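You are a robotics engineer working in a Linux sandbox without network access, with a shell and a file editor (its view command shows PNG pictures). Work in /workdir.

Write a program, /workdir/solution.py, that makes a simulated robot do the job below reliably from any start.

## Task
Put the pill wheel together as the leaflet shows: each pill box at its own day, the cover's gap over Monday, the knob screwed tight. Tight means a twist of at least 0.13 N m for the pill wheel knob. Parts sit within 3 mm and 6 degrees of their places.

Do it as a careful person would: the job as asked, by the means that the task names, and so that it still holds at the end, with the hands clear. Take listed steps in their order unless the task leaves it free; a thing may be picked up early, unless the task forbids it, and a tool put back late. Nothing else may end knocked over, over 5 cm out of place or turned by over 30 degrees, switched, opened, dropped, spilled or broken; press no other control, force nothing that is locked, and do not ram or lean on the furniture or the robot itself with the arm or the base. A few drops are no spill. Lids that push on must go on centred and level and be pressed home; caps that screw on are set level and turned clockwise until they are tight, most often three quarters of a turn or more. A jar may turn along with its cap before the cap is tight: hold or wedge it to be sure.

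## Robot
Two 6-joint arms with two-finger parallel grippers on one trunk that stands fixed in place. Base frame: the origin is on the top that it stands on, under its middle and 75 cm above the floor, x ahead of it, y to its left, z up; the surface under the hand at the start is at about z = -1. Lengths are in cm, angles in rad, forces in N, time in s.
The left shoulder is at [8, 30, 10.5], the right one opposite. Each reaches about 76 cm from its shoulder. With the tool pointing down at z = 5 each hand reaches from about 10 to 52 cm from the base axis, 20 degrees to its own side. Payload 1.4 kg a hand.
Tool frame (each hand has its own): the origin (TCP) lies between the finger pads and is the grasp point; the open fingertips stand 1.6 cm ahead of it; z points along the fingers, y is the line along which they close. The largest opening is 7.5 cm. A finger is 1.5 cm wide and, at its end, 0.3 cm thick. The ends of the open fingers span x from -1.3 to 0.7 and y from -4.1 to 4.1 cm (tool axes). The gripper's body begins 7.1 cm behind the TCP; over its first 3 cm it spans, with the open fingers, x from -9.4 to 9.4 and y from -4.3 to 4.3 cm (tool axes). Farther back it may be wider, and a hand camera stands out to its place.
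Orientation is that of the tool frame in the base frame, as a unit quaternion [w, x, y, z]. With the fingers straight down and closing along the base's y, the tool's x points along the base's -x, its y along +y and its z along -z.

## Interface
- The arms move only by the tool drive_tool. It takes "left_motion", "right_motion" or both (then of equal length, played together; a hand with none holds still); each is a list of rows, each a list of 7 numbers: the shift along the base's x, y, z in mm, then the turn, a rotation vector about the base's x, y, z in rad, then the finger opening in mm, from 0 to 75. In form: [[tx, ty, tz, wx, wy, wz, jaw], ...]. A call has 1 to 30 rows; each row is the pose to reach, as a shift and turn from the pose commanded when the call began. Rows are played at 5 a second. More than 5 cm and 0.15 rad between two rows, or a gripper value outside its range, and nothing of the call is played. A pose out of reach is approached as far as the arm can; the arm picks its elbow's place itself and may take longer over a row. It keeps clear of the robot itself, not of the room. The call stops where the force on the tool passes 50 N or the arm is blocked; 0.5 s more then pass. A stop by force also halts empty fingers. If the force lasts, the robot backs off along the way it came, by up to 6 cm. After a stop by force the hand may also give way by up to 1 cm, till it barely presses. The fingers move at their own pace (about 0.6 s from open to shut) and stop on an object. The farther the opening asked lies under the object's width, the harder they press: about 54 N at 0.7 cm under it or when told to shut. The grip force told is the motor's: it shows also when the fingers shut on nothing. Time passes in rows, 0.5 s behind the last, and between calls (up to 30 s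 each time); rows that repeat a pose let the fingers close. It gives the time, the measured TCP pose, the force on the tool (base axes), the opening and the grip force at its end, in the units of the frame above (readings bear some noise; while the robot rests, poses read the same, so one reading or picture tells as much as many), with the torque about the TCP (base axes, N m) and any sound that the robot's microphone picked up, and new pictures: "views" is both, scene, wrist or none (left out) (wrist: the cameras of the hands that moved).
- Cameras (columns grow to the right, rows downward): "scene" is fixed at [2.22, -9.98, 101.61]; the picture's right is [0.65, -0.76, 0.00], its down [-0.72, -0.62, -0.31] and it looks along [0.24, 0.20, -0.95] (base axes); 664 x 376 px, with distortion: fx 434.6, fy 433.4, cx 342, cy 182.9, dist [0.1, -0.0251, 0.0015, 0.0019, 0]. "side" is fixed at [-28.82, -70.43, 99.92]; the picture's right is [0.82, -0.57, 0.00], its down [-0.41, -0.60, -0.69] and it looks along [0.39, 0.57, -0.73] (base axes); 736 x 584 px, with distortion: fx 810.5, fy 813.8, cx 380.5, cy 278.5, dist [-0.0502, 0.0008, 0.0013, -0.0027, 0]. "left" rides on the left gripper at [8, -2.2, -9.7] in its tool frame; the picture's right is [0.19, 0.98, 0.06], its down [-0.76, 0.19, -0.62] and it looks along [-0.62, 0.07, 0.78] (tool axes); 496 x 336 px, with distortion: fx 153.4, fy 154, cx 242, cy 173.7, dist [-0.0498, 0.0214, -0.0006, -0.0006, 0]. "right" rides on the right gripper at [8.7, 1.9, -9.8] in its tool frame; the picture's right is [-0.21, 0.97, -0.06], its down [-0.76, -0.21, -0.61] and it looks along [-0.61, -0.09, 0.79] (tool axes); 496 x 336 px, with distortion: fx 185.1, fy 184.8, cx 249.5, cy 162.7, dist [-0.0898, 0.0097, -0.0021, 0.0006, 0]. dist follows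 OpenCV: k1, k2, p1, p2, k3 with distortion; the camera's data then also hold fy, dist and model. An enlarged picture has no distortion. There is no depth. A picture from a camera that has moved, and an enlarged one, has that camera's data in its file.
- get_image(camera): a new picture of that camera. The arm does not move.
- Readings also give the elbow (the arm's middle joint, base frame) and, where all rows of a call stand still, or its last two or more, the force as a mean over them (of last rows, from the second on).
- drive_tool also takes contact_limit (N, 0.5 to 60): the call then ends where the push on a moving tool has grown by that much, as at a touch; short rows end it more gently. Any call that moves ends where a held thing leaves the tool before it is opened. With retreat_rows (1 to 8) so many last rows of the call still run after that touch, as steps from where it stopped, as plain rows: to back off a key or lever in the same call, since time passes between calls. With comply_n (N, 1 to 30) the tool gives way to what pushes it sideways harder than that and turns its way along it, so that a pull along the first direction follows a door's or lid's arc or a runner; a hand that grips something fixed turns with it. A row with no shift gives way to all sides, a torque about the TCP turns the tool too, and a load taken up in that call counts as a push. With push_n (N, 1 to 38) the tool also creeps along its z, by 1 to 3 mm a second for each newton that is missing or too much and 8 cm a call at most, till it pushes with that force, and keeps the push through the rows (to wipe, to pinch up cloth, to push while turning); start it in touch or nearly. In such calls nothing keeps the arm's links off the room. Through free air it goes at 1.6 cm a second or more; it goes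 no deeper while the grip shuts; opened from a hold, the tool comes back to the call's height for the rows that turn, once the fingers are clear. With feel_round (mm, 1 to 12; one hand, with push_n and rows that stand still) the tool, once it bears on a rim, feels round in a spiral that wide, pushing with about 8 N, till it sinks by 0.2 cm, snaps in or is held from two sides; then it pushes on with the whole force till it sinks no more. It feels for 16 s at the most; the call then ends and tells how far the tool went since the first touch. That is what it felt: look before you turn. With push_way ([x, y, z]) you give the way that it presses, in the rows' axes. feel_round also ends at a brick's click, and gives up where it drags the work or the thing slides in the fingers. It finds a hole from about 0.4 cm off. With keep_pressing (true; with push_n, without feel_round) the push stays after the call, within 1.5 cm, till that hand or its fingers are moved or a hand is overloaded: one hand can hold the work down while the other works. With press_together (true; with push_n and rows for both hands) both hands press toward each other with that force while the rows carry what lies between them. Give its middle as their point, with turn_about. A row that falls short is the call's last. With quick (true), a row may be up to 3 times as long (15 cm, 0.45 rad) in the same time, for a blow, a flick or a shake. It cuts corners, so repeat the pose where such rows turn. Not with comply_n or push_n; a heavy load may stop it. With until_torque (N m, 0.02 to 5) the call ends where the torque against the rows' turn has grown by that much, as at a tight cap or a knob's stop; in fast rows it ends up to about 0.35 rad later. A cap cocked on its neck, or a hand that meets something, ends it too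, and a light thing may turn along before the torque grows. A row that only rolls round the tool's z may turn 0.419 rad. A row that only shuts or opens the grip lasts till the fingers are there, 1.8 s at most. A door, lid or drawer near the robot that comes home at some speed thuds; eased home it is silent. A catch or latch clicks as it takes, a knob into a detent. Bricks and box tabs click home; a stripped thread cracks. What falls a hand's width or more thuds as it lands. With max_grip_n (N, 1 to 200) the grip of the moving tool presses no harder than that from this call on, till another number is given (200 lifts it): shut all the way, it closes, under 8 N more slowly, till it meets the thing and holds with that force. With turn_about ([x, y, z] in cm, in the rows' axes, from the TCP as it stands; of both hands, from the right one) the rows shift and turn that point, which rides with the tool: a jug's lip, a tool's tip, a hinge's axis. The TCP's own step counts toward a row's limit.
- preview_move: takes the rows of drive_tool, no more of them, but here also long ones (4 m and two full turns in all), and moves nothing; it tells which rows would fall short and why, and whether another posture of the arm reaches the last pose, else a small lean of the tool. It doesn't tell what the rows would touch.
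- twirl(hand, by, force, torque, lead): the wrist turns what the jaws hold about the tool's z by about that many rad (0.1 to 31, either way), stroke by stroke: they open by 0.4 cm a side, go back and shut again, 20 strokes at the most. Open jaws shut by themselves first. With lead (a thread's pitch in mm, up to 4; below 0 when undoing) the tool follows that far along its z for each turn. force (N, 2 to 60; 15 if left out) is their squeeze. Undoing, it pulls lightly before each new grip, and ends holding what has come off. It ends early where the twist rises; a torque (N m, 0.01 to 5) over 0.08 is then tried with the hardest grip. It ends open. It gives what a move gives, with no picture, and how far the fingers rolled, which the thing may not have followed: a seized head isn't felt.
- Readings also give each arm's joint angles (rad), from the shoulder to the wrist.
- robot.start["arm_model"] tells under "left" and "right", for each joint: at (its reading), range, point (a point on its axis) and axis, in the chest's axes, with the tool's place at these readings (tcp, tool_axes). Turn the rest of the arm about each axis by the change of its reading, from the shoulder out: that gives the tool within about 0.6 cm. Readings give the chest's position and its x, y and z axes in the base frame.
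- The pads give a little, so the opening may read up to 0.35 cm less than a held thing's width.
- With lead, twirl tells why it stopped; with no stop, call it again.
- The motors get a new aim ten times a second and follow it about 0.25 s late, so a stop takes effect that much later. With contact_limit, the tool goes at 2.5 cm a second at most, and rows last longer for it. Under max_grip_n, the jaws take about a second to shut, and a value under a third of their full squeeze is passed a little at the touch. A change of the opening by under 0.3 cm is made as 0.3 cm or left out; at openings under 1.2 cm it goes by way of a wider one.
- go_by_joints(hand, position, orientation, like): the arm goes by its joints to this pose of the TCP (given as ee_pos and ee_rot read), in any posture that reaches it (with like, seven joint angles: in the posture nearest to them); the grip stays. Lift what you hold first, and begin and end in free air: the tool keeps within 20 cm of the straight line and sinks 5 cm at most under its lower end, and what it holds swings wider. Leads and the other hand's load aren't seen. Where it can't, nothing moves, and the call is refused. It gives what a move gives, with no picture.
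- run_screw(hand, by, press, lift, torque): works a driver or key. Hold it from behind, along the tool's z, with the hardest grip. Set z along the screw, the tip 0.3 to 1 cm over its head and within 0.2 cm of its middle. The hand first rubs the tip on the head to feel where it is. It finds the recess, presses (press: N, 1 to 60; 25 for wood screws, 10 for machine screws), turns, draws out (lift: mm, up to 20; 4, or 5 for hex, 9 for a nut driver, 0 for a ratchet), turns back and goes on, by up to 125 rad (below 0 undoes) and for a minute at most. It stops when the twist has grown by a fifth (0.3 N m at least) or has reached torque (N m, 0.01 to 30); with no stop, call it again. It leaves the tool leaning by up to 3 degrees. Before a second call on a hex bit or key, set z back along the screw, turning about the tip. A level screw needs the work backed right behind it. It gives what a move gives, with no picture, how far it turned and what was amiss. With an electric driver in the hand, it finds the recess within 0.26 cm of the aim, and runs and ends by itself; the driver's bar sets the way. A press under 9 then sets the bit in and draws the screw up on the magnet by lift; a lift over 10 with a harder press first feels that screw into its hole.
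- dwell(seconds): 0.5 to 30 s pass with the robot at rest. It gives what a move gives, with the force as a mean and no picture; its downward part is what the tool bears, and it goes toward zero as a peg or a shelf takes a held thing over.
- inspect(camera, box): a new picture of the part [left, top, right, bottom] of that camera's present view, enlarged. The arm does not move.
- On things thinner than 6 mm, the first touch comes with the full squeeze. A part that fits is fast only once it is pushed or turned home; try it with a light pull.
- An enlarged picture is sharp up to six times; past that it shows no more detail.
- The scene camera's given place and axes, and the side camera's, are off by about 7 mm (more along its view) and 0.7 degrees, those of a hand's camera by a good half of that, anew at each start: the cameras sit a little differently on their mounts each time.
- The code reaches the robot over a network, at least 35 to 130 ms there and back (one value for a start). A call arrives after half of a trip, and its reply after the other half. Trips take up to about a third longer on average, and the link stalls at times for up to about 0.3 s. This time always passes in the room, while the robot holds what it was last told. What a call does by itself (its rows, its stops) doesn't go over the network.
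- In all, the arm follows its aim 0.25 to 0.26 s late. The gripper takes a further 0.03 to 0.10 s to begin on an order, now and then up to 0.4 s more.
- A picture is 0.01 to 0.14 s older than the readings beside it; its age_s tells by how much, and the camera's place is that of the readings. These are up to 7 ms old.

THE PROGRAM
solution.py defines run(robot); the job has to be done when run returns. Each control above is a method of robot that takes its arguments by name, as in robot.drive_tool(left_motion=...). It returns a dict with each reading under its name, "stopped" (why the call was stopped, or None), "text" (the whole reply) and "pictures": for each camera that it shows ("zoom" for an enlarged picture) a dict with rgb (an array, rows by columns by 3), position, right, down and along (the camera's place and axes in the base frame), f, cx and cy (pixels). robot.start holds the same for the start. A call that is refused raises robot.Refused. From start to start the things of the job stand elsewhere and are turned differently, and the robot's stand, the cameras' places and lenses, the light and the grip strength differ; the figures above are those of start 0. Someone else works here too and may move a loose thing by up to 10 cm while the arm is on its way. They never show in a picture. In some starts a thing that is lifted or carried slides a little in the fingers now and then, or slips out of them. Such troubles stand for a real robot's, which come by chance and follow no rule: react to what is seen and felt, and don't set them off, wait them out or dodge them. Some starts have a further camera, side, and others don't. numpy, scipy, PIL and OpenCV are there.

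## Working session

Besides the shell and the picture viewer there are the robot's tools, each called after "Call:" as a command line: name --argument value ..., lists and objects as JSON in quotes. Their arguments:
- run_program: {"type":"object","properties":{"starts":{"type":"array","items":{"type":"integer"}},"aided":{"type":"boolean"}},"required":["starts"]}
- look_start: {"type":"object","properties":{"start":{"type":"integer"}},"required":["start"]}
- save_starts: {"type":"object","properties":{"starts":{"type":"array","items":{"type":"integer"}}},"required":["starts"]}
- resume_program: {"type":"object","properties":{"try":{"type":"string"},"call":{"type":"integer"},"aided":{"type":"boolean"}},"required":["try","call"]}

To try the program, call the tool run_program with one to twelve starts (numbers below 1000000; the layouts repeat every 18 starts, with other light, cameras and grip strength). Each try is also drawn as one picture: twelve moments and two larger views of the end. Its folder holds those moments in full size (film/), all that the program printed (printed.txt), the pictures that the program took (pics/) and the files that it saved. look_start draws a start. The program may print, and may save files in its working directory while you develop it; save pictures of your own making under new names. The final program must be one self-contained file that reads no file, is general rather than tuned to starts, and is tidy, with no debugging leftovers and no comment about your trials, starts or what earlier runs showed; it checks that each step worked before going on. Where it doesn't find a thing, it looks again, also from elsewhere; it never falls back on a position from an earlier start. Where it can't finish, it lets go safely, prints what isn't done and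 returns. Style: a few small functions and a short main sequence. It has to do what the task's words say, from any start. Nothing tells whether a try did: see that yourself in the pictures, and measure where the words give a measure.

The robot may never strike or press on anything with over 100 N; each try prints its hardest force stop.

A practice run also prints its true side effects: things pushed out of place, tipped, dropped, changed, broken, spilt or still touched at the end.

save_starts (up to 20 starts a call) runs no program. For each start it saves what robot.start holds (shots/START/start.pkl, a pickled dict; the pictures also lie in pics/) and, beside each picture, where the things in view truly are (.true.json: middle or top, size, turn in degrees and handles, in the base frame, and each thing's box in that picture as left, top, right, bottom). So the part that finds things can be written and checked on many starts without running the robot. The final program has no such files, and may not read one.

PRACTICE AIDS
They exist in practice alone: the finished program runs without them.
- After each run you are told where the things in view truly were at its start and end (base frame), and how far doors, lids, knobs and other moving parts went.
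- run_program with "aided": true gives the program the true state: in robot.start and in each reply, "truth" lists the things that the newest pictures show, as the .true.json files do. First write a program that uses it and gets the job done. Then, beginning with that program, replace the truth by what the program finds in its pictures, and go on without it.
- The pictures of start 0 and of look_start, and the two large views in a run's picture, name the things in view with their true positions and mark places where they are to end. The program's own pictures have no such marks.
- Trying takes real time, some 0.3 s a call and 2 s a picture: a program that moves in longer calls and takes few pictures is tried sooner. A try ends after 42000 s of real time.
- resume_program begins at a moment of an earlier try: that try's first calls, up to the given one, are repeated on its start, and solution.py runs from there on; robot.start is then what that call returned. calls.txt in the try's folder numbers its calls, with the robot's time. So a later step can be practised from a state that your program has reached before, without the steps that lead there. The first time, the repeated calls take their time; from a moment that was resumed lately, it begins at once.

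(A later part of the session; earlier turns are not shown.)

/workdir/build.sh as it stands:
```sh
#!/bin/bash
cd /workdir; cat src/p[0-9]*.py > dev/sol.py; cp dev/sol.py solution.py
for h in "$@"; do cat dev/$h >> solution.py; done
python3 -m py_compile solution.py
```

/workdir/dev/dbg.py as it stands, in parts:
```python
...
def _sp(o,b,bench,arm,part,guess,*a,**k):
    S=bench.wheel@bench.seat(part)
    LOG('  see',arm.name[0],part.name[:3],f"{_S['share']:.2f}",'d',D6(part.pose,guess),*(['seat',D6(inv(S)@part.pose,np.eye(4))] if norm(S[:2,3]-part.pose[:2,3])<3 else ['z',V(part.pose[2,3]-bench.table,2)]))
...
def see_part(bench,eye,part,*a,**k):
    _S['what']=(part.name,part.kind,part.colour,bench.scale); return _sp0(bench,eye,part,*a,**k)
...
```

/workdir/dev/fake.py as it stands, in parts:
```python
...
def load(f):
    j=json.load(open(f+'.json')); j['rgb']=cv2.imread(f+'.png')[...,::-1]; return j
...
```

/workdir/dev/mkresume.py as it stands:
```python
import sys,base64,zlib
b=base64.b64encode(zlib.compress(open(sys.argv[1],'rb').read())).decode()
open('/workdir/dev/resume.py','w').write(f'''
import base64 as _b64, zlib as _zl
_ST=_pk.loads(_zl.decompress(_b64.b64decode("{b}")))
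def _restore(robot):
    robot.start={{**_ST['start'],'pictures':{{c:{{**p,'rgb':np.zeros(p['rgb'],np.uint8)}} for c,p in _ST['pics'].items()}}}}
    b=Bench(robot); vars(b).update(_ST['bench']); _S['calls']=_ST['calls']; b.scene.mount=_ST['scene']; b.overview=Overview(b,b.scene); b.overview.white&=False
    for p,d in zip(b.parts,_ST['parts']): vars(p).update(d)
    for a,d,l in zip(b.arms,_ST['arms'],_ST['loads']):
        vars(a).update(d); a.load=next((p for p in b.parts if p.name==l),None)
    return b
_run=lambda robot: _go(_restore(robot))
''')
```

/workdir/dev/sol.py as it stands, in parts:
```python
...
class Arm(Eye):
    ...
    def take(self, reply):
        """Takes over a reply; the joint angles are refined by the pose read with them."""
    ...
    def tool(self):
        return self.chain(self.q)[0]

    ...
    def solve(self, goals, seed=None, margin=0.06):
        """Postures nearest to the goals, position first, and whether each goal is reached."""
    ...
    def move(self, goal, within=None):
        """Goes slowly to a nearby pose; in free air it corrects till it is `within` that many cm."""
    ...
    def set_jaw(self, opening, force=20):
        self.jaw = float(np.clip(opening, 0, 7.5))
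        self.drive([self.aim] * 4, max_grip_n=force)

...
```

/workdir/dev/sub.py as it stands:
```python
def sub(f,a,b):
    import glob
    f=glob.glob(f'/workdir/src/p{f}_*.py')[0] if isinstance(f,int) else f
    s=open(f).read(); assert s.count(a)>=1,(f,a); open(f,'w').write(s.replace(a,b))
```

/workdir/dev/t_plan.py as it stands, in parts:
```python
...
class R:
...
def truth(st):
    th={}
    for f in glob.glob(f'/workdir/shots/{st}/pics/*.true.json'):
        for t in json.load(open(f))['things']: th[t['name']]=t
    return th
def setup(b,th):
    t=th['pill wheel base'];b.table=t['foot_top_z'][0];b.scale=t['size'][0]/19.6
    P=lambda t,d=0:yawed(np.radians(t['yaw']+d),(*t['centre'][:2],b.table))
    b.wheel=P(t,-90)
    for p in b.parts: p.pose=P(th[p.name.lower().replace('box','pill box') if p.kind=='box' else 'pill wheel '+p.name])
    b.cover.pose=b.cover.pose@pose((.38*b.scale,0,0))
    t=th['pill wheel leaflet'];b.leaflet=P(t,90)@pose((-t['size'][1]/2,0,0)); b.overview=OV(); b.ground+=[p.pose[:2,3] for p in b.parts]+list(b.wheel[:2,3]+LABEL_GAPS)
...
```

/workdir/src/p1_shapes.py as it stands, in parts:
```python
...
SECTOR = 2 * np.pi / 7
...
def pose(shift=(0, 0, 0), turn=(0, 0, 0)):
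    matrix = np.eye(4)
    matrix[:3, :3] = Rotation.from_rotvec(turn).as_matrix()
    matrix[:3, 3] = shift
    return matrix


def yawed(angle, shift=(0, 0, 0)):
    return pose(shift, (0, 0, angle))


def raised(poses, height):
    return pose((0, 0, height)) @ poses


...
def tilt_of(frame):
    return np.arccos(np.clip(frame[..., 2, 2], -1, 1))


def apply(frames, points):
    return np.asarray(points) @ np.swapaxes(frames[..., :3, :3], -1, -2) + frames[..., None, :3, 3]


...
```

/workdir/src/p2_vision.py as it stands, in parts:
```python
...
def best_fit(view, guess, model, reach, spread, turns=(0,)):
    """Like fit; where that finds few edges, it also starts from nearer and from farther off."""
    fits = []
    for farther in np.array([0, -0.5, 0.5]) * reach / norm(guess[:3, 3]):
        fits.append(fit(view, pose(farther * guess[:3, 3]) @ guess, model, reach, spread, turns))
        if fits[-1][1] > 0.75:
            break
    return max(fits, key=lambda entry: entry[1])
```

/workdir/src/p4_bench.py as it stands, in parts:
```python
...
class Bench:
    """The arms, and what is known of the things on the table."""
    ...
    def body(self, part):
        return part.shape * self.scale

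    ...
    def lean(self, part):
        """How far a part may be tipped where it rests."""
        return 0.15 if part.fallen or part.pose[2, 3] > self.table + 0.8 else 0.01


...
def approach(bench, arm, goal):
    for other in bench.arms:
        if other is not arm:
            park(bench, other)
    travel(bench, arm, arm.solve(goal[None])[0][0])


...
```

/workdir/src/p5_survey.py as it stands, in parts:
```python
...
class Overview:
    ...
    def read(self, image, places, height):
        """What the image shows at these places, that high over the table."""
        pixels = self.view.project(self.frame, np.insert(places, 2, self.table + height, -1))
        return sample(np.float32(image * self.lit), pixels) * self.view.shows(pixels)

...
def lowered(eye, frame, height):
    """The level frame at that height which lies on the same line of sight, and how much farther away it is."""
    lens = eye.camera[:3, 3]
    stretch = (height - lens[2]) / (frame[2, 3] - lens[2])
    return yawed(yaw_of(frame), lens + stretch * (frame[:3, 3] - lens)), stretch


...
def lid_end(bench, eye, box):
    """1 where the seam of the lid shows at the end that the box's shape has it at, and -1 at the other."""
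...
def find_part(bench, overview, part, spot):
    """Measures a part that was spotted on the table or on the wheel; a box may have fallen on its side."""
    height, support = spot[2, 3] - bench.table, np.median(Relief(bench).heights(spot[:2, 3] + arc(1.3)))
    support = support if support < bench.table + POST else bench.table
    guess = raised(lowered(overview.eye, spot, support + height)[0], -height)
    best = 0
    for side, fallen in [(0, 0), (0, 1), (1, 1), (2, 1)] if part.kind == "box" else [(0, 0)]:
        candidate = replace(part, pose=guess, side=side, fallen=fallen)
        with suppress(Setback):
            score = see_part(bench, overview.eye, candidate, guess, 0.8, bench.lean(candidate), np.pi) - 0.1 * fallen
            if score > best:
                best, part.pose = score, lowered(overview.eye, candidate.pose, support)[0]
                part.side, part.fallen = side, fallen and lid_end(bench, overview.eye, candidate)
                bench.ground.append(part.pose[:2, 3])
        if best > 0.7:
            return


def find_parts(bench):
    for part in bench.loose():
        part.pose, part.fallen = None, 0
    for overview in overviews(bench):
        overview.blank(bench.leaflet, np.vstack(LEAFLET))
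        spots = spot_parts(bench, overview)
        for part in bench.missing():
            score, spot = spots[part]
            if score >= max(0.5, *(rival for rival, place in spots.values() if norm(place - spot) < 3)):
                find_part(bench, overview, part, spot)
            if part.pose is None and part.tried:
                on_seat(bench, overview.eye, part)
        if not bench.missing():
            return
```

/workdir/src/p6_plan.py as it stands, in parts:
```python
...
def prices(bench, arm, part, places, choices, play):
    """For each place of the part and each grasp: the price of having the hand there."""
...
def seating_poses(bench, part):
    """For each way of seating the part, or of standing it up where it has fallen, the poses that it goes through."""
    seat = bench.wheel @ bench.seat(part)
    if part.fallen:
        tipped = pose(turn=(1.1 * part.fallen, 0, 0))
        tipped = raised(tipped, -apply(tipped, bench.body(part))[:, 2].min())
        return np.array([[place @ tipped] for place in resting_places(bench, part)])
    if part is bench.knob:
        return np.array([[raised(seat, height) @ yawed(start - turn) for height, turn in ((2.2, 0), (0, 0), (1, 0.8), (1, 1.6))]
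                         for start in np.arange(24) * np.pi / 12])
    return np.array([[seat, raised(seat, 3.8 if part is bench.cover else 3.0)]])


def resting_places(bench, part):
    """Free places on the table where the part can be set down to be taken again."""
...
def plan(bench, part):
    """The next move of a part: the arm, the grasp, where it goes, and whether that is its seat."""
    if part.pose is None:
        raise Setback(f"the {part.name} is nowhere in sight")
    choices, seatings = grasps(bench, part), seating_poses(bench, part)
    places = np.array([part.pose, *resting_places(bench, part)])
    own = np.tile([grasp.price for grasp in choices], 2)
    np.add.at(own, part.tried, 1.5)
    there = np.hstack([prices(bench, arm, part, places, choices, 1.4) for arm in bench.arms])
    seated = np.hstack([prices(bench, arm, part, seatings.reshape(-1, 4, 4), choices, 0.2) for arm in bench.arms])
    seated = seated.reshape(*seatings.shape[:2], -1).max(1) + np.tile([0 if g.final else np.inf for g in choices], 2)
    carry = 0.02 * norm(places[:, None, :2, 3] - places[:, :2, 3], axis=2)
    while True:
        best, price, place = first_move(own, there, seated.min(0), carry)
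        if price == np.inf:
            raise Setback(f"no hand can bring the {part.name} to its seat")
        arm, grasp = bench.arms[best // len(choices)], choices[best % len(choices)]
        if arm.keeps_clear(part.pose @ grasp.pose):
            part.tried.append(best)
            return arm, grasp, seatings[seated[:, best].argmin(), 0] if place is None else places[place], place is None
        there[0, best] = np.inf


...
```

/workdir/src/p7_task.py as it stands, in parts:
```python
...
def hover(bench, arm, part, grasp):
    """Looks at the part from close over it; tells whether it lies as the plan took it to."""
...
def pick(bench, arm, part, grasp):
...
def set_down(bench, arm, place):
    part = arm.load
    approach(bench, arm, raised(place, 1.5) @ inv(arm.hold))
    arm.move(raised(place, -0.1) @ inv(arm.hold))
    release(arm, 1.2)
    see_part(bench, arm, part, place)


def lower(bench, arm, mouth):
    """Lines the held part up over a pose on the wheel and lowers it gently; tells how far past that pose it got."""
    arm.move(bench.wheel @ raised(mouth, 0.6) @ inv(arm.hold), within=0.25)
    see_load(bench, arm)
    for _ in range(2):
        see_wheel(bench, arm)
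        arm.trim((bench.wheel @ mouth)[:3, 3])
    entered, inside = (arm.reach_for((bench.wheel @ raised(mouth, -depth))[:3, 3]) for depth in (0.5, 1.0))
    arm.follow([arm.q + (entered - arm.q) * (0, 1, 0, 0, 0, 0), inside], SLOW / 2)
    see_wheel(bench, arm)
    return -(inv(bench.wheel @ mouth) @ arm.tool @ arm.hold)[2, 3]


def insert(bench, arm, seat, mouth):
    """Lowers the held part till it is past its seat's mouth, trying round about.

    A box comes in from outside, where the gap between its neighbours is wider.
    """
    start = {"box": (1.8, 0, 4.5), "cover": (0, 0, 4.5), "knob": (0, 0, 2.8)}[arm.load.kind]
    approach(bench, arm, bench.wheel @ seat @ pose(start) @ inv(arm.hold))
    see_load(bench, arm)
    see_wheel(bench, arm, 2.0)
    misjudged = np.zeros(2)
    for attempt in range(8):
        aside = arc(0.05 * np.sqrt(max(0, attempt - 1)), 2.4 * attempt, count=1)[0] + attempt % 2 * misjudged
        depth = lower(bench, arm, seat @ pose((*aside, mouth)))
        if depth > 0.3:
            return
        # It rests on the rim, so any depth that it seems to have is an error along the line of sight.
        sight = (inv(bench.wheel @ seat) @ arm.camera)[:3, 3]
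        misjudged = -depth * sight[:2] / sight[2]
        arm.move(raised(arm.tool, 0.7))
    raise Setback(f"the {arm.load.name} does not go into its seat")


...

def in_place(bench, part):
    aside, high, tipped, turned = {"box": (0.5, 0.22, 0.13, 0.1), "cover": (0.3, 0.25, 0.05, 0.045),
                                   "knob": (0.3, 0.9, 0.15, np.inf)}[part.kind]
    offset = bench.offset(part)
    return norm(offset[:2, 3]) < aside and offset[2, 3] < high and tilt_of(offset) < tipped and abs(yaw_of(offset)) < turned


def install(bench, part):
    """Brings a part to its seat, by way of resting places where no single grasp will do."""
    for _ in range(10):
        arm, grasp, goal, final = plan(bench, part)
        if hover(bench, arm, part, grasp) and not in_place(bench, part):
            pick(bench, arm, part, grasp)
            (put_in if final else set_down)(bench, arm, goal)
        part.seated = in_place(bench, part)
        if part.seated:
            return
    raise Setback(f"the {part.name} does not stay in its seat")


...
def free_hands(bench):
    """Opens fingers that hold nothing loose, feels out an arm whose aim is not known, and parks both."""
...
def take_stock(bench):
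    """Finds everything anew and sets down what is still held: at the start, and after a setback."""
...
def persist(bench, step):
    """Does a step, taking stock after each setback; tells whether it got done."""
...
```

```bash
cd /workdir && PYTHONPATH=dev:$PYTHONPATH python3 - <<'E'
from sub import sub
s=open('src/p5_survey.py').read()
a=s.index("    best = 0\n"); b=s.index("def find_parts(")
sub(5,s[a:b],'''    fits = []
    for side, fallen in [(0, 0), (0, 1), (1, 1), (2, 1)] if part.kind == "box" else [(0, 0)]:
        candidate = replace(part, pose=guess, side=side, fallen=fallen)
        with suppress(Setback):
            share = see_part(bench, overview.eye, candidate, guess, 0.8, bench.lean(candidate), np.pi)
            fits.append((share - 0.1 * fallen, candidate))
            if share > 0.75:
                break
    if fits:
        best = max(fits, key=lambda entry: entry[0])[1]
        part.pose, part.side = lowered(overview.eye, best.pose, support)[0], best.side
        part.fallen = best.fallen and lid_end(bench, overview.eye, best)
        bench.ground.append(part.pose[:2, 3])


''')
sub(6,"for place in resting_places(bench, part)])","for place in resting_places(bench, part) or [part.pose]])")
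sub(6,'''    own = np.tile([grasp.price for grasp in choices], 2)
    np.add.at(own, part.tried, 1.5)
''','''    own = np.array([grasp.price + 1.5 * part.tried.count(index) for index, grasp in enumerate(2 * choices)])
''')
sub(7,'''def lower(bench, arm, mouth):''','''def stand_up(bench, arm, tipped):
    """Sets a fallen box on an edge of its bottom, and draws the fingers out so that it settles upright."""
    approach(bench, arm, raised(tipped, 2.0) @ inv(arm.hold))
    arm.move(raised(tipped, 0.6) @ inv(arm.hold), within=0.3)
    arm.move(tipped @ inv(arm.hold))
    arm.set_jaw(arm.gap + 1.2)
    arm.load = None
    arm.move(arm.tool @ pose((0, 0, -4.5)))
    find_parts(bench)


def lower(bench, arm, mouth):''')
sub(7,'''        if depth > 0.3:
            return
''','''        if depth > 0.3:
            return
        if depth < -0.8:
            break
''')
sub(7,'''def in_place(bench, part):
''','''def in_place(bench, part):
    if part.pose is None or part.fallen:
        return False
''')
sub(7,'''            (put_in if final else set_down)(bench, arm, goal)
''','''            finish = stand_up if part.fallen else put_in
            (finish if final else set_down)(bench, arm, goal)
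''')
E
./build.sh dbg.py; cat dev/t_plan.py dev/lp.py; ls runs/031_start50/fit/*.pkl runs/031_start137/fit/*.pkl | tr '\n' ' ' | sed 's#runs/031_start##g'; grep -n "^\[19[0-9] \|^\[20[0-9] " runs/031_start50/log.txt | cut -c1-200
```

```text
from sol import *
import pickle,json,glob,time,sys
class R:
    def preview_move(s,**k): return dict(text='')
class OV:
    white=None
    def read(s,i,p,h): return np.zeros(p.shape[:-1])
def truth(st):
    th={}
    for f in glob.glob(f'/workdir/shots/{st}/pics/*.true.json'):
        for t in json.load(open(f))['things']: th[t['name']]=t
    return th
def setup(b,th):
    t=th['pill wheel base'];b.table=t['foot_top_z'][0];b.scale=t['size'][0]/19.6
    P=lambda t,d=0:yawed(np.radians(t['yaw']+d),(*t['centre'][:2],b.table))
    b.wheel=P(t,-90)
    for p in b.parts: p.pose=P(th[p.name.lower().replace('box','pill box') if p.kind=='box' else 'pill wheel '+p.name])
    b.cover.pose=b.cover.pose@pose((.38*b.scale,0,0))
    t=th['pill wheel leaflet'];b.leaflet=P(t,90)@pose((-t['size'][1]/2,0,0)); b.overview=OV(); b.ground+=[p.pose[:2,3] for p in b.parts]+list(b.wheel[:2,3]+LABEL_GAPS)
if __name__=='__main__':
  for st in map(int,sys.argv[1:]) if sys.argv[1:] else range(18):
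    if st==3: continue
    r=R();r.start=pickle.load(open(f'../shots/{st}/start.pkl','rb'));b=Bench(r);setup(b,truth(st));o=f'{st}: ';t0=time.time()
    for p in b.parts:
        o+=' '+p.name[:2]+':'
        for i in range(4):
            try: arm,g,goal,fin=plan(b,p)
            except Setback: o+='FAIL';break
            c=prices(b,arm,p,p.pose[None],[g],1.4)[0,0];c2=prices(b,arm,p,goal[None],[g],.2)[0,0]
            o+=f"{arm.name[0]}{np.degrees(np.pi-tilt_of(g.pose)):.0f}{'' if g.final else 'c'}"+(f'[{c:.0f},{c2:.0f}]' if c>3 or c2>8 else '')+('' if fin else '>')
            p.pose=goal
            if fin:break
        p.seated=True
    print(o,f'{time.time()-t0:.0f}s')
from sol import *
import json,pickle
def load(f):
    j=json.load(open(f+'.json')); j['rgb']=cv2.imread(f+'.png')[...,::-1]; return j
def draw(view,frames,model,k=1.5):
    im=cv2.resize(view.rgb[...,::-1].clip(0,255).astype(np.uint8),None,fx=k,fy=k)
    for T in frames:
        for _,px,_,_ in visible_edges(view,T,*model(T)):
            for u in px: cv2.circle(im,tuple(int(round(x)) for x in (u+.5)*k-.5),1,(0,255,255),-1)
    return im
137/fit/state046.pkl 137/fit/state075.pkl 137/fit/state079.pkl 137/fit/state102.pkl 137/fit/state106.pkl 137/fit/state126.pkl 137/fit/state154.pkl 137/fit/state158.pkl 137/fit/state192.pkl 137/fit/state196.pkl 137/fit/state216.pkl 137/fit/state233.pkl 137/fit/state271.pkl 137/fit/state275.pkl 137/fit/state312.pkl 137/fit/state343.pkl 137/fit/state347.pkl 137/fit/state409.pkl 137/fit/state443.pkl 137/fit/state473.pkl 137/fit/state502.pkl 137/fit/state531.pkl 137/fit/state569.pkl 137/fit/state573.pkl 137/fit/state587.pkl 137/fit/state706.pkl 137/fit/state769.pkl 137/fit/state817.pkl 137/fit/state865.pkl 137/fit/state913.pkl 50/fit/state047.pkl 50/fit/state076.pkl 50/fit/state080.pkl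 50/fit/state115.pkl 50/fit/state119.pkl 50/fit/state141.pkl 50/fit/state145.pkl 50/fit/state177.pkl 50/fit/state181.pkl 50/fit/state248.pkl 50/fit/state298.pkl 50/fit/state348.pkl 50/fit/state398.pkl 50/fit/state448.pkl 50/fit/state498.pkl 94:[190 315s]   see r Fri 0.99 d (0.3 -0.4 0.1 -0.1 0.1 -0.1) z (-0.72)
95:[196 324s]   see r Fri 0.92 d (-0.2 0.7 0.5 -0.1 0.4 0.0) z (0.20)
96:[196 324s]   picked gap 4.24 grip 19.3 hold (-1.2 1.0 -0.3 -0.3 0.2 0.1)
97:[197 327s] !! drive_tool stopped in row 5 (right hand): the held thing left the tool; the commanded pose is now the measured one ['stopped in row 5 (right hand): the held thing left the tool; the c
98:[197 327s] SETBACK insert the right arm was stopped: stopped in row 5 (right hand): the held thing left the tool; the commanded pose is now the measured one share 0.92
99:[202 337s] friction right (-5 -4 -14 -12 -12 -11 11 17 14 13 15 14)
100:[206 342s]   wheel 0.96 d (0.9 0.7 -0.4 -0.1 -0.2 -0.3)
101:[208 342s] SETBACK see_part the Friday box is not where it should be share 0.34
102:[209 342s] SETBACK see_part the Friday box is not where it should be share 0.15
```

```bash
cd /workdir && sed -n 195,200p runs/031_start50/calls.txt | cut -c1-150; cat > dev/t_planf.py <<'E'
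from t_plan import *
from multiprocessing import Pool
def job(st):
    rng=np.random.default_rng(st)
    r=R();r.start=pickle.load(open(f'../shots/{st}/start.pkl','rb'));b=Bench(r);setup(b,truth(st));o=f'{st}: '
    for p in rng.choice(b.boxes,3,replace=False):
        p.side,p.fallen=rng.integers(3),rng.choice([-1,1]); old=p.pose; p.pose=p.pose@yawed(rng.uniform(0,6.3))
        o+=f' {p.name[:2]}{p.side}:'
        for i in range(4):
            try: arm,g,goal,fin=plan(b,p)
            except Setback: o+='FAIL';break
            c=prices(b,arm,p,p.pose[None],[g],1.4)[0,0];c2=prices(b,arm,p,goal[None],[g],.2)[0,0]
            o+=f"{arm.name[0]}{np.degrees(np.pi-tilt_of(g.pose)):.0f}[{c:.0f},{c2:.0f}]"+('' if fin else '>')
            p.pose=goal
            if fin: o+=str(np.round(arm.solve((goal@g.pose)[None])[0][0],1))+str(arm.solve(np.array([goal@g.pose@pose((0,0,-4.5)),raised(goal@g.pose,2)]))[1]*1);break
        p.pose,p.fallen=old,0
    return o
if __name__=='__main__':
    with Pool(2) as P: print(*P.map(job,[0,1,2,4,5,6,11,14]),sep='\n')
E
cd dev && time python3 t_planf.py
```

```text
195 323.5 s drive_tool
196 323.6 s inspect
197 326.7 s drive_tool
198 328.3 s drive_tool
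199 330.8 s drive_tool
200 333.7 s drive_tool
0:  Th0:l20[0,3][ 1.1  0.5  2.2  1.4  2.3 -1.8][0 1] Su0:r10[0,2][ 1.2  0.2  2.7 -0.8  1.1 -1.8][1 1] Fr2:l10[0,2][ 1.4  0.3  2.7 -1.   1.6 -1.7][1 1]
1:  Th0:l0[1,0][0.8 0.4 2.3 1.  2.6 0.6][1 1] We2:l0[0,0][ 0.4 -0.   2.8 -0.3  0.6  0.8][1 1] Sa1:r0[0,0][ 0.3  0.7  1.6  1.2  0.5 -0.4][1 1]
2:  Tu2:r0[0,0][ 0.4  0.5  2.   0.4  2.7 -0.3][1 1] Mo0:l0[0,0][-0.4  0.1  2.8 -0.6  0.8  1. ][1 1] Fr2:l0[0,0][0.8 0.4 2.2 1.1 2.6 0.6][1 1]
4:  Th2:l20[8,0]>l10[0,0][ 0.9  0.4  2.3 -0.4  0.7  0.9][1 1] Su0:l10[0,0][ 0.9  0.4  2.3 -0.4  0.7  0.9][1 1] Sa1:r0[0,0][0.8 0.4 2.2 0.  0.5 0.6][1 1]
5:  Fr1:r10[2,2][0.8 0.4 2.2 0.5 0.5 0.2][1 1] Th0:r10[0,0][-0.7  0.8  1.4  0.9  0.5 -0.1][1 1] Mo1:l10[0,0][ 0.1 -0.   2.7 -0.1  0.6  0.6][1 1]
6:  We1:r0[0,0][ 0.1  0.   2.8 -0.5  0.8  1. ][1 1] Su1:l0[0,0][0.8 0.8 1.6 0.3 0.6 0.6][1 1] Th1:l10[0,0][-1.2  0.6  1.8  0.7  0.5  0. ][1 1]
11:  Mo1:r0[0,0][0.8 0.7 1.7 0.3 0.5 0.6][1 1] Su0:r0[0,0][-0.8  0.3  2.3  1.   0.5 -0.5][1 1] Sa2:l0[0,0][ 0.8  0.   2.9 -0.9  1.3  1.4][0 1]
14:  Su2:l0[0,1][ 0.3  0.2  2.7 -0.7  0.9 -1.9][0 1] Mo2:r0[0,0][-0.7  0.3  2.3  0.9  0.5 -0.4][1 1] Fr1:r0[0,0][-0.7  0.3  2.3  0.9  0.5 -0.4][1 1]
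real	0m4.371s
user	0m7.583s
sys	0m0.785s
```

```bash
cd /workdir && PYTHONPATH=dev:$PYTHONPATH python3 - <<'E'
from sub import sub
sub(6,"return np.array([[place @ tipped] for place in resting_places(bench, part) or [part.pose]])","return np.array(resting_places(bench, part) or [part.pose])[:, None] @ [tipped, tipped @ pose((0, 0, 4.5))]")
sub(7,"    arm.move(arm.tool @ pose((0, 0, -4.5)))\n","    arm.move(tipped @ pose((0, 0, 4.5)) @ inv(arm.hold))\n")
E
cat > dev/e3.py <<'E'

def _run(robot):
    now=robot.start; b=_restore(robot); _S['calls']=197
    for a in b.arms: a.take(now)
    a=b.arms[1]; a.aim,a.aim_known,a.jaw,a.load=a.reading,False,0,None
    take_stock(b); print(persist(b,partial(install,part=b.boxes[4])))
E
python3 dev/mkresume.py runs/031_start50/fit/state181.pkl && ./build.sh dbg.py resume.py e3.py && cd dev && python3 t_planf.py | cut -c1-150 | head -3
```

```text
0:  Th0:l10[0,0]>l0[0,1][ 1.2  0.2  2.7 -0.9  1.3 -1.7][1 1] Su0:r10[0,2][ 1.2  0.2  2.7 -0.8  1.1 -1.8][1 1] Fr2:l10[0,2][ 1.4  0.3  2.7 -1.   1.6 -1
1:  Th0:l0[1,0][0.8 0.4 2.3 1.  2.6 0.6][1 1] We2:l0[0,0][ 0.4 -0.   2.8 -0.3  0.6  0.8][1 1] Sa1:r0[0,0][ 0.3  0.7  1.6  1.2  0.5 -0.4][1 1]
2:  Tu2:r0[0,0][ 0.4  0.5  2.   0.4  2.7 -0.3][1 1] Mo0:l0[0,0][-0.4  0.1  2.8 -0.6  0.8  1. ][1 1] Fr2:l0[0,0][0.8 0.4 2.2 1.1 2.6 0.6][1 1]
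```

Call:
resume_program --try "031_start50" --call 197

```text
start 50: the program ran to its end; ended at 356 s after 14 calls; force stops 0; side effects: none; picture: runs/033_start50/film.png
truly, at the start (base frame, cm): pill wheel base middle [38.3, -10.5, 3.3], turned 4.0 degrees; monday pill box middle [44.1, -39.7, 0.8], turned -77.0 degrees; tuesday pill box middle [44.5, 19.3, 0.8], turned -78.0 degrees; wednesday pill box middle [24.2, -14.6, 0.8], turned -104.0 degrees; thursday pill box middle [19.7, -4.7, 0.8], turned -179.0 degrees; friday pill box middle [43.2, -26.9, 0.8], turned 129.0 degrees; saturday pill box middle [30.8, 18.6, 0.8], turned -166.0 degrees; sunday pill box middle [42.7, 6.0, 0.8], turned -26.0 degrees; pill wheel cover middle [28.0, -43.8, -0.1], turned 41.0 degrees; pill wheel knob middle [23.2, 31.8, 0.2], turned 87.0 degrees; pill wheel leaflet middle [64.2, -8.6, 12.6], turned -93.0 degrees; coaster middle [70.0, 40.7, -0.7], turned -43.0 degrees; medicine box middle [62.2, -52.8, 0.2], turned -129.0 degrees
truly, at the end (base frame, cm): pill wheel base middle [38.3, -10.5, 3.3], turned 4.0 degrees; monday pill box middle [38.7, -15.6, 2.7], turned -86.0 degrees; tuesday pill box middle [34.5, -14.0, 2.7], turned -137.0 degrees; wednesday pill box middle [33.2, -9.6, 2.7], turned 171.0 degrees; thursday pill box middle [35.7, -6.0, 2.7], turned 120.0 degrees; friday pill box middle [41.2, -31.0, 1.2], turned -103.0 degrees; saturday pill box middle [30.8, 18.6, 0.8], turned -166.0 degrees; sunday pill box middle [42.7, 6.0, 0.8], turned -26.0 degrees; pill wheel cover middle [28.0, -43.8, -0.1], turned 41.0 degrees; pill wheel knob middle [23.2, 31.8, 0.2], turned 87.0 degrees
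         1.00000000e+00]]), seated=False, side=1, fallen=1, tried=[]) is not in list
```

```bash
cd /workdir && sed -i 's/    S=bench.wheel@bench.seat(part)$/    S=bench.wheel@bench.seat(next(p for p in bench.parts if p.name==part.name))/' dev/dbg.py && sed -i "s/part.name\[:3\],f\"{_S\['share'\]:.2f}\",'d'/part.name[:3]+(f'~{part.side}{part.fallen:+d}' if part.fallen else ''),f\"{_S['share']:.2f}\",'d'/" dev/dbg.py && ./build.sh dbg.py resume.py e3.py
```

```text
(no output)
```

Call:
resume_program --try "031_start50" --call 197

```text
start 50: the program ran to its end; ended at 465 s after 78 calls; force stops 0; side effects: the hand isn't clear of pw thursday; picture: runs/034_start50/film.png
truly, at the start (base frame, cm): pill wheel base middle [38.3, -10.5, 3.3], turned 4.0 degrees; monday pill box middle [44.1, -39.7, 0.8], turned -77.0 degrees; tuesday pill box middle [44.5, 19.3, 0.8], turned -78.0 degrees; wednesday pill box middle [24.2, -14.6, 0.8], turned -104.0 degrees; thursday pill box middle [19.7, -4.7, 0.8], turned -179.0 degrees; friday pill box middle [43.2, -26.9, 0.8], turned 129.0 degrees; saturday pill box middle [30.8, 18.6, 0.8], turned -166.0 degrees; sunday pill box middle [42.7, 6.0, 0.8], turned -26.0 degrees; pill wheel cover middle [28.0, -43.8, -0.1], turned 41.0 degrees; pill wheel knob middle [23.2, 31.8, 0.2], turned 87.0 degrees; pill wheel leaflet middle [64.2, -8.6, 12.6], turned -93.0 degrees; coaster middle [70.0, 40.7, -0.7], turned -43.0 degrees; medicine box middle [62.2, -52.8, 0.2], turned -129.0 degrees
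truly, at the end (base frame, cm): pill wheel base middle [38.3, -10.5, 3.3], turned 4.0 degrees; monday pill box middle [38.7, -15.6, 2.7], turned -86.0 degrees; tuesday pill box middle [34.5, -14.0, 2.7], turned -137.0 degrees; wednesday pill box middle [33.2, -9.6, 2.7], turned 171.0 degrees; thursday pill box middle [35.7, -6.0, 2.7], turned 120.0 degrees; friday pill box middle [40.2, -5.6, 2.7], turned 68.0 degrees; saturday pill box middle [30.8, 18.6, 0.8], turned -166.0 degrees; sunday pill box middle [42.7, 6.0, 0.8], turned -26.0 degrees; pill wheel cover middle [28.0, -43.8, -0.1], turned 41.0 degrees; pill wheel knob middle [23.2, 31.8, 0.2], turned 87.0 degrees; pill wheel leaflet middle [64.2, -8.6, 12.6], turned -93.0 degrees
True
```

```bash
cd /workdir && cut -c1-170 runs/034_start50/log.txt
```

```text
[202 338s] friction right (-8 -2 -14 -10 -15 -11 11 13 17 16 16 13)
[206 342s]   wheel 0.96 d (0.9 0.7 -0.4 -0.1 -0.2 -0.3)
[208 342s] SETBACK see_part the Friday box is not where it should be share 0.33
[209 342s] SETBACK see_part the Friday box is not where it should be share 0.52
[210 342s]   see s Fri~1+1 0.99 d (6.5 -0.9 -12.3 -4.0 -2.8 -102.3) z (-1.23)
[212 342s]   see s Sat 0.95 d (4.5 5.5 -10.1 -0.1 -0.1 -165.3) z (-1.01)
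[213 342s]   see s Sun 0.98 d (3.6 4.7 -7.6 0.3 -0.3 -25.6) z (-0.76)
[214 342s]   see s cov 1.00 d (1.4 -1.0 -5.5 -0.8 -0.2 42.1) z (-0.55)
[215 342s]   see s kno 0.66 d (3.3 9.1 -12.7 -0.0 -0.2 19.6) z (-1.27)
[215 342s] SURVEY wheel (38.9 -9.9) (4.7) dia (19.40) Fr(41.9 -30.4 -102.3) Sa(31.0 18.6 -165.3) Su(42.9 6.3 -25.6) co(29.2 -42.8 42.1) kn(23.3 31.5 19.6)
[216 342s] !! preview_move None ['right hand would fall short: row 1 (row 1: joint 4, 6 at its end (1 is at the shoulder); short by 28.6 cm and 1.885 rad; another posture
[216 342s] PLAN Friday box right from (41.9 -30.4 -0.5) lean (0) w (3.4) to (36.0 -28.0 1.1) True
[219 375s]   see r Fri~1-1 0.98 d (-0.0 -3.2 -5.6 -2.6 0.8 0.1) z (-0.56)
[221 377s]   see r Fri~1-1 0.98 d (0.5 2.5 -0.3 0.2 -0.1 0.3) z (-0.59)
[227 387s]   see r Fri~1-1 0.91 d (-1.3 -0.4 0.3 2.7 -0.7 -0.5) z (0.53)
[227 387s]   picked gap 3.45 grip 20.4 hold (0.0 0.9 0.0 0.1 -2.5 0.1)
[238 409s]   see s Fri 0.95 d (3.8 -5.9 -8.3 -0.6 -0.1 61.8) z (-0.83)
[239 409s]   see s Sat 0.95 d (4.4 5.3 -9.9 -0.0 -0.0 -165.3) z (-0.99)
[240 409s]   see s Sun 0.99 d (3.6 4.6 -7.5 0.3 -0.3 -25.5) z (-0.75)
[241 409s]   see s cov 1.00 d (1.4 -1.0 -5.6 -0.9 -0.3 42.1) z (-0.56)
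[242 409s]   see s kno 0.66 d (3.4 9.3 -13.1 -0.1 -0.2 19.8) z (-1.31)
[242 409s] SURVEY wheel (38.9 -9.9) (4.7) dia (19.40) Fr(34.6 -30.1 61.8) Sa(31.0 18.6 -165.3) Su(42.9 6.3 -25.5) co(29.2 -42.8 42.1) kn(23.3 31.5 19.8)
[243 409s] PLAN Friday box right from (34.6 -30.1 -0.5) lean (20) w (4.3) to (40.7 -5.2 1.0) True
[245 427s]   see r Fri 0.99 d (1.0 -2.2 -6.7 -0.1 0.4 0.3) z (-0.67)
[249 432s]   see r Fri 0.98 d (0.4 0.3 0.1 0.3 0.1 -0.1) z (-0.67)
[254 440s]   see r Fri 1.00 d (0.5 0.7 0.4 0.2 0.0 0.4) z (0.67)
[254 440s]   picked gap 4.24 grip 19.6 hold (-0.1 0.9 -0.5 -0.1 0.1 -0.3)
[256 444s]   see r Fri 0.90 d (0.0 -0.2 -0.1 -0.6 -0.2 -0.6) seat (16.2 3.4 36.6 0.2 1.9 0.0)
[257 444s]   wheel 0.87 d (1.7 0.3 0.6 0.0 -0.1 0.1) load (15.3 4.7 36.0 0.3 1.9 -0.1)
[262 451s]   see r Fri 0.86 d (-0.4 0.3 0.2 0.4 -0.1 0.6) seat (-1.4 4.1 8.1 0.5 0.7 0.9)
[263 451s]   wheel 0.96 d (-1.1 2.4 -0.3 0.1 0.0 0.3) load (-3.2 2.0 8.3 0.5 0.7 0.6)
[267 456s]   wheel 0.96 d (0.3 0.2 -0.2 0.0 0.0 0.1) load (-0.5 0.3 8.6 0.1 0.2 0.6)
[270 460s]   wheel 0.95 d (-0.8 -0.1 -0.4 -0.0 0.1 -0.0) load (0.5 -0.3 0.2 0.6 0.7 0.6)
[270 460s] LOWER Fri (7.2) (0.5 -0.3 0.2 0.6 0.7 0.6) aim (0.0 0.0) cam (1 11 9) L (25)
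[270 460s] INSERTED Friday box 16
[273 464s]   wheel 0.77 d (0.9 -0.6 1.1 -0.0 -0.3 -0.0)
[274 464s]   see r Fri 0.96 d (1.0 -0.7 0.1 1.3 -0.3 -1.1) seat (0.5 -0.4 -0.9 1.1 -0.5 -0.5)
[274 464s] SEATED Friday box (0.5 -0.4 -0.9 1.1 -0.5 -0.5)
[274 464s] END real 135
```

View /workdir/runs/034_start50/film.png

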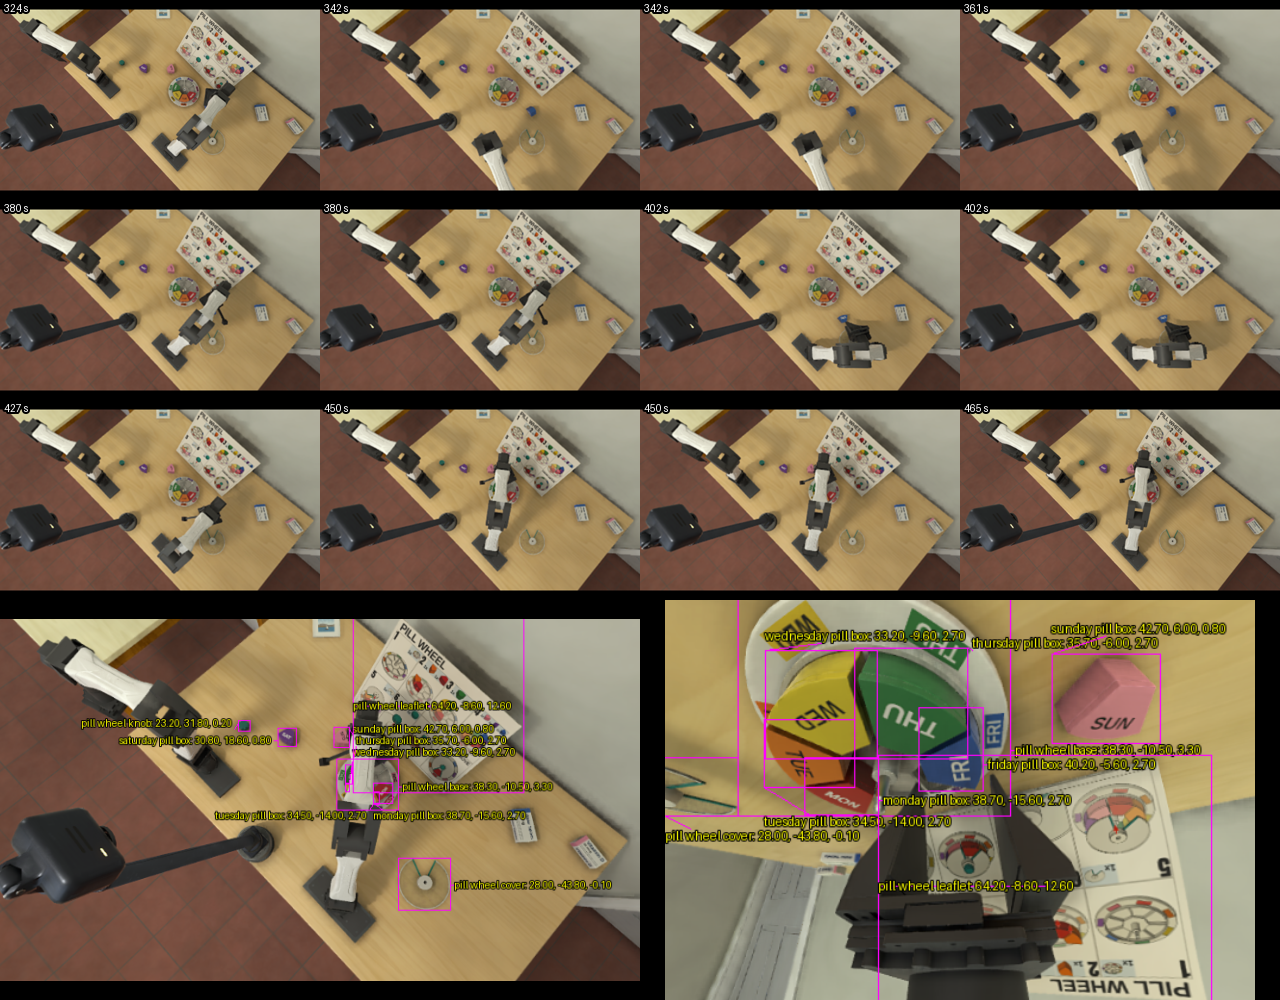

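```bash
cd /workdir && cat > dev/e4.py <<'E'

def lay(b,p,turn):
    global seating_poses
    old=seating_poses
    T=pose(turn=turn); T=raised(T,-apply(T,b.body(p))[:,2].min())
    seating_poses=lambda b,p: np.array(resting_places(b,p))[:,None]@[T,raised(T,3)]
    try:
        for _ in range(3):
            arm,g,goal,fin=plan(b,p); hover(b,arm,p,g); pick(b,arm,p,g)
            if fin: break
            set_down(b,arm,goal)
    finally: seating_poses=old
    approach(b,arm,raised(goal,2.5)@inv(arm.hold)); arm.move(raised(goal,.3)@inv(arm.hold))
    arm.set_jaw(arm.gap+1.2); arm.load=None; arm.move(raised(arm.tool@pose((0,0,-3)),1)); find_parts(b)
def _run(robot):
    now=robot.start; b=_restore(robot); _S['calls']=197
    for a in b.arms: a.take(now)
    a=b.arms[1]; a.aim,a.aim_known,a.jaw,a.load=a.reading,False,0,None
    take_stock(b)
    s=np.array([np.cos(SECTOR/2),np.sin(SECTOR/2),0])
    lay(b,b.boxes[6],-1.3*s)
    lay(b,b.boxes[5],(0,-1.3,0))
    for p in b.boxes[4:]: print(persist(b,partial(install,part=p)))
    free_hands(b)
E
./build.sh dbg.py resume.py e4.py
```

```text
(no output)
```

Call:
resume_program --try "031_start50" --call 197

```text
start 50: the program ran to its end; ended at 368 s after 21 calls; force stops 0; side effects: none; picture: runs/035_start50/film.png
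truly, at the start (base frame, cm): pill wheel base middle [38.3, -10.5, 3.3], turned 4.0 degrees; monday pill box middle [44.1, -39.7, 0.8], turned -77.0 degrees; tuesday pill box middle [44.5, 19.3, 0.8], turned -78.0 degrees; wednesday pill box middle [24.2, -14.6, 0.8], turned -104.0 degrees; thursday pill box middle [19.7, -4.7, 0.8], turned -179.0 degrees; friday pill box middle [43.2, -26.9, 0.8], turned 129.0 degrees; saturday pill box middle [30.8, 18.6, 0.8], turned -166.0 degrees; sunday pill box middle [42.7, 6.0, 0.8], turned -26.0 degrees; pill wheel cover middle [28.0, -43.8, -0.1], turned 41.0 degrees; pill wheel knob middle [23.2, 31.8, 0.2], turned 87.0 degrees; pill wheel leaflet middle [64.2, -8.6, 12.6], turned -93.0 degrees; coaster middle [70.0, 40.7, -0.7], turned -43.0 degrees; medicine box middle [62.2, -52.8, 0.2], turned -129.0 degrees
truly, at the end (base frame, cm): pill wheel base middle [38.3, -10.5, 3.3], turned 4.0 degrees; monday pill box middle [38.7, -15.6, 2.7], turned -86.0 degrees; tuesday pill box middle [34.5, -14.0, 2.7], turned -137.0 degrees; wednesday pill box middle [33.2, -9.6, 2.7], turned 171.0 degrees; thursday pill box middle [35.7, -6.0, 2.7], turned 120.0 degrees; friday pill box middle [41.2, -31.0, 1.2], turned -103.0 degrees; saturday pill box middle [30.8, 18.6, 0.8], turned -166.0 degrees; sunday pill box middle [42.7, 6.0, 0.8], turned -26.0 degrees; pill wheel cover middle [28.0, -43.8, -0.1], turned 41.0 degrees; pill wheel knob middle [23.2, 31.8, 0.2], turned 87.0 degrees
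<run_path>.Setback: the left arm was stopped: left hand out of reach, approached as far as the arm can
```

```bash
cd /workdir && tail -n +11 runs/035_start50/log.txt | cut -c1-600; tail -3 runs/035_start50/joints.txt
```

```text
[216 342s] PLAN Sunday box left from (42.9 6.3 -0.5) lean (30) w (4.3) to (30.0 -26.0 1.5) True
[217 368s] !! drive_tool None ['left hand out of reach, approached as far as the arm can: row 5 (row 5: joint 4 at its end (1 is at the shoulder); short by 2.9 cm and 0.105 rad)']
[217 368s] Traceback (most recent call last):
  File "solution.py", line 1451, in run
    try: _run(_Rob(robot))
         ~~~~^^^^^^^^^^^^^
  File "solution.py", line 1524, in _run
    lay(b,b.boxes[6],-1.3*s)
    ~~~^^^^^^^^^^^^^^^^^^^^^
  File "solution.py", line 1512, in lay
    arm,g,goal,fin=plan(b,p); hover(b,arm,p,g); pick(b,arm,p,g)
                              ~~~~~^^^^^^^^^^^
  File "solution.py", line 1152, in hover
    approach(bench, arm, raised(planned @ grasp.pose, 4.0))
    ~~~~~~~~^^^^^^^^^^^^^^^^^^^^^^^^^^^^^^^^^^^^^^^^^^^^^^^
  File "solution.py", line 697, in approach
    travel(bench, arm, arm.solve(goal[None])[0][0])
    ~~~~~~^^^^^^^^^^^^^^^^^^^^^^^^^^^^^^^^^^^^^^^^^
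  File "solution.py", line 683, in travel
    arm.follow([b for a, b in zip(way[:-2], way[1:-1]) if min(abs(b - a).max(), abs(b - target).max()) > 0.02] + [target])
    ~~~~~~~~~~^^^^^^^^^^^^^^^^^^^^^^^^^^^^^^^^^^^^^^^^^^^^^^^^^^^^^^^^^^^^^^^^^^^^^^^^^^^^^^^^^^^^^^^^^^^^^^^^^^^^^^^^^^^^
  File "solution.py", line 501, in follow
    self.drive(aims[1:] + aims[-1:] * 2)
    ~~~~~~~~~~^^^^^^^^^^^^^^^^^^^^^^^^^^
  File "solution.py", line 1457, in _dr
    try: return _drive(s,aims,**k)
                ~~~~~~^^^^^^^^^^^^
  File "solution.py", line 490, in drive
    raise Setback(f"the {self.name} arm was stopped: {stopped}")
<run_path>.Setback: the left arm was stopped: left hand out of reach, approached as far as the arm can

[217 368s] END real 48
202 r 6 moved (46.6 55.7 49.8 40.5 55.9 47.2) lead (6.1 5.1 14.1 11.2 11.7 13.8) F (0.5 -1.3 2.2) (0.06 -0.05 0.09)
203 r 17 moved (-1899.6 -40.0 -8.4 -6.7 -5.6 27.2) lead (-3.3 20.0 -19.6 -5.2 -10.3 -3.9) F (1.9 2.8 -3.7) (0.04 0.03 -0.05)
217 l 77 moved (323.4 539.1 -627.4 144.8 98.9 838.6) lead (0.0 0.0 0.0 0.0 0.0 0.0) F (-1.9 -5.4 -4.5) (0.07 -0.06 -0.04)
```

```bash
cd /workdir && grep -n "^18[2-9] l\|^19[0-7] l" runs/031_start50/joints.txt | cut -c1-90; sed -i 's/    for a in b.arms: a.take(now)$/    for a in b.arms: a.take(now); a.aim,a.aim_known=a.reading,False/' dev/e4.py && ./build.sh dbg.py resume.py e4.py
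```

```text
102:185 l 47 moved (-2829.6 -1163.7 1105.1 -111.0 24.4 1649.5) lead (-5.6 18.3 -22.4 -9.7 
```

Call:
resume_program --try "031_start50" --call 197

```text
start 50: the program ran to its end; ended at 486 s after 73 calls; force stops 0; side effects: none; picture: runs/036_start50/film.png
truly, at the start (base frame, cm): pill wheel base middle [38.3, -10.5, 3.3], turned 4.0 degrees; monday pill box middle [44.1, -39.7, 0.8], turned -77.0 degrees; tuesday pill box middle [44.5, 19.3, 0.8], turned -78.0 degrees; wednesday pill box middle [24.2, -14.6, 0.8], turned -104.0 degrees; thursday pill box middle [19.7, -4.7, 0.8], turned -179.0 degrees; friday pill box middle [43.2, -26.9, 0.8], turned 129.0 degrees; saturday pill box middle [30.8, 18.6, 0.8], turned -166.0 degrees; sunday pill box middle [42.7, 6.0, 0.8], turned -26.0 degrees; pill wheel cover middle [28.0, -43.8, -0.1], turned 41.0 degrees; pill wheel knob middle [23.2, 31.8, 0.2], turned 87.0 degrees; pill wheel leaflet middle [64.2, -8.6, 12.6], turned -93.0 degrees; coaster middle [70.0, 40.7, -0.7], turned -43.0 degrees; medicine box middle [62.2, -52.8, 0.2], turned -129.0 degrees
truly, at the end (base frame, cm): pill wheel base middle [38.3, -10.5, 3.3], turned 4.0 degrees; monday pill box middle [38.7, -15.6, 2.7], turned -86.0 degrees; tuesday pill box middle [34.5, -14.0, 2.7], turned -137.0 degrees; wednesday pill box middle [33.2, -9.6, 2.7], turned 171.0 degrees; thursday pill box middle [35.7, -5.9, 2.7], turned 119.0 degrees; friday pill box middle [41.2, -31.0, 1.2], turned -103.0 degrees; saturday pill box middle [25.3, 2.2, 1.2], turned -114.0 degrees; sunday pill box middle [29.1, -22.8, 1.1], turned 27.0 degrees; pill wheel cover middle [28.0, -43.8, -0.1], turned 41.0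 degrees; pill wheel knob middle [23.2, 31.8, 0.2], turned 87.0 degrees
<run_path>.Setback: the left arm was stopped: left hand out of reach, approached as far as the arm can
```

```bash
cd /workdir && grep "^\[" runs/036_start50/log.txt | tail -n +12 | cut -c1-260; grep -A1 File runs/036_start50/log.txt | grep -v "^--" | head -12|cut -c1-150; tail -4 runs/036_start50/joints.txt
```

```text
[220 354s] !! preview_move None ["left hand would fall short: row 1 (row 1: the arm would meet the robot's body; short by 48.2 cm and 1.885 rad; another posture of the arm reaches the last pose)"]
[220 354s] PLAN Sunday box left from (42.9 6.3 -0.5) lean (30) w (4.3) to (30.0 -26.0 1.5) True
[224 388s]   see l Sun 0.97 d (-0.9 8.2 -4.8 0.8 -0.6 0.6) z (-0.48)
[226 391s]   see l Sun 0.94 d (-0.3 0.3 -0.7 -0.4 0.4 -0.2) z (-0.55)
[233 402s]   see l Sun 0.91 d (-3.4 0.5 -1.5 -0.1 1.0 1.7) z (0.48)
[233 402s]   picked gap 4.26 grip 19.1 hold (-3.8 -0.2 7.7 1.3 -0.2 -1.7)
[243 427s] SETBACK see_part the Friday box is not where it should be share 0.30
[244 427s] SETBACK see_part the Friday box is not where it should be share 0.51
[245 427s]   see s Fri~1+1 0.99 d (6.4 -0.9 -12.2 -4.0 -2.8 -102.3) z (-1.22)
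[247 427s]   see s Sat 0.94 d (4.5 5.4 -10.0 -0.0 -0.1 -165.3) z (-1.00)
[248 427s] SETBACK see_part the Sunday box is not where it should be share 0.26
[249 427s]   see s Sun~0+1 0.87 d (2.7 0.9 -2.2 -0.0 0.7 28.2) z (-0.22)
[251 427s]   see s cov 1.00 d (1.4 -1.0 -5.6 -0.8 -0.3 42.1) z (-0.56)
[252 427s]   see s kno 0.63 d (3.1 4.6 -11.7 -0.1 -0.2 19.9) z (-1.17)
[252 427s] SURVEY wheel (38.9 -9.9) (4.7) dia (19.40) Fr(41.9 -30.4 -102.3) Sa(31.0 18.6 -165.3) Su(29.8 -22.3 28.2) co(29.2 -42.8 42.1) kn(23.3 31.5 19.9)
[253 427s] !! preview_move None ["left hand would fall short: row 1 (row 1: the arm would meet the robot's body; short by 32.6 cm and 2.234 rad; another posture of the arm reaches the last pose)"]
[253 427s] PLAN Saturday box left from (31.0 18.6 -0.5) lean (0) w (4.3) to (24.0 0.0 1.6) True
[256 460s]   see l Sat 0.86 d (-3.9 6.4 -6.7 0.0 0.1 0.4) z (-0.67)
[258 463s]   see l Sat 0.94 d (-1.1 0.2 -0.2 0.5 1.0 -0.1) z (-0.69)
[264 472s]   see l Sat 0.96 d (1.6 -0.2 0.9 0.4 1.0 -0.6) z (0.62)
[264 472s]   picked gap 4.24 grip 18.8 hold (0.8 -0.8 -0.3 1.3 0.9 0.7)
[269 486s] !! drive_tool None ["left hand out of reach, approached as far as the arm can: row 9 (row 9: the arm would meet the robot's body; short by 0.8 cm and 0.017 rad)"]
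[269 486s] SETBACK find_parts the left arm was stopped: left hand out of reach, approached as far as the arm can share 0.96
[269 486s] Traceback (most recent call last):
[269 486s] END real 153
  File "solution.py", line 1451, in run
    try: _run(_Rob(robot))
  File "solution.py", line 1525, in _run
    lay(b,b.boxes[5],(0,-1.3,0))
  File "solution.py", line 1517, in lay
    arm.set_jaw(arm.gap+1.2); arm.load=None; arm.move(raised(arm.tool@pose((0,0,-3)),1)); find_parts(b)
  File "solution.py", line 1430, in f
    try: o=g(*a,**k)
  File "solution.py", line 1430, in f
    try: o=g(*a,**k)
  File "solution.py", line 1016, in find_parts
    for overview in overviews(bench):
266 l 6 moved (1.4 52.2 17.0 -74.9 -13.9 5.2) lead (-3.0 13.4 13.5 -34.3 -23.8 29.7) F (-1.0 1.0 1.1) (0.12 -0.02 0.02)
267 l 4 moved (-0.3 -0.3 -0.2 -9.2 -2.0 8.8) lead (-2.7 13.8 13.7 -25.0 -21.8 20.9) F (0.1 -0.1 1.9) (0.08 -0.05 0.01)
268 l 10 moved (-84.9 27.1 -116.6 332.5 19.5 -273.4) lead (-11.2 10.6 -10.9 -0.7 17.5 6.4) F (-6.7 -1.2 1.3) (-0.07 0.03 0.04)
269 l 35 moved (-316.5 -716.4 382.1 386.9 196.9 -148.4) lead (0.0 0.0 0.0 0.0 0.0 0.0) F (2.7 -1.5 0.1) (-0.08 -0.02 0.08)
```

```bash
cd /workdir && sed -i 's/1)); find_parts(b)$/1)); persist(b,take_stock)/' dev/e4.py && ./build.sh dbg.py resume.py e4.py
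```

```text
(no output)
```

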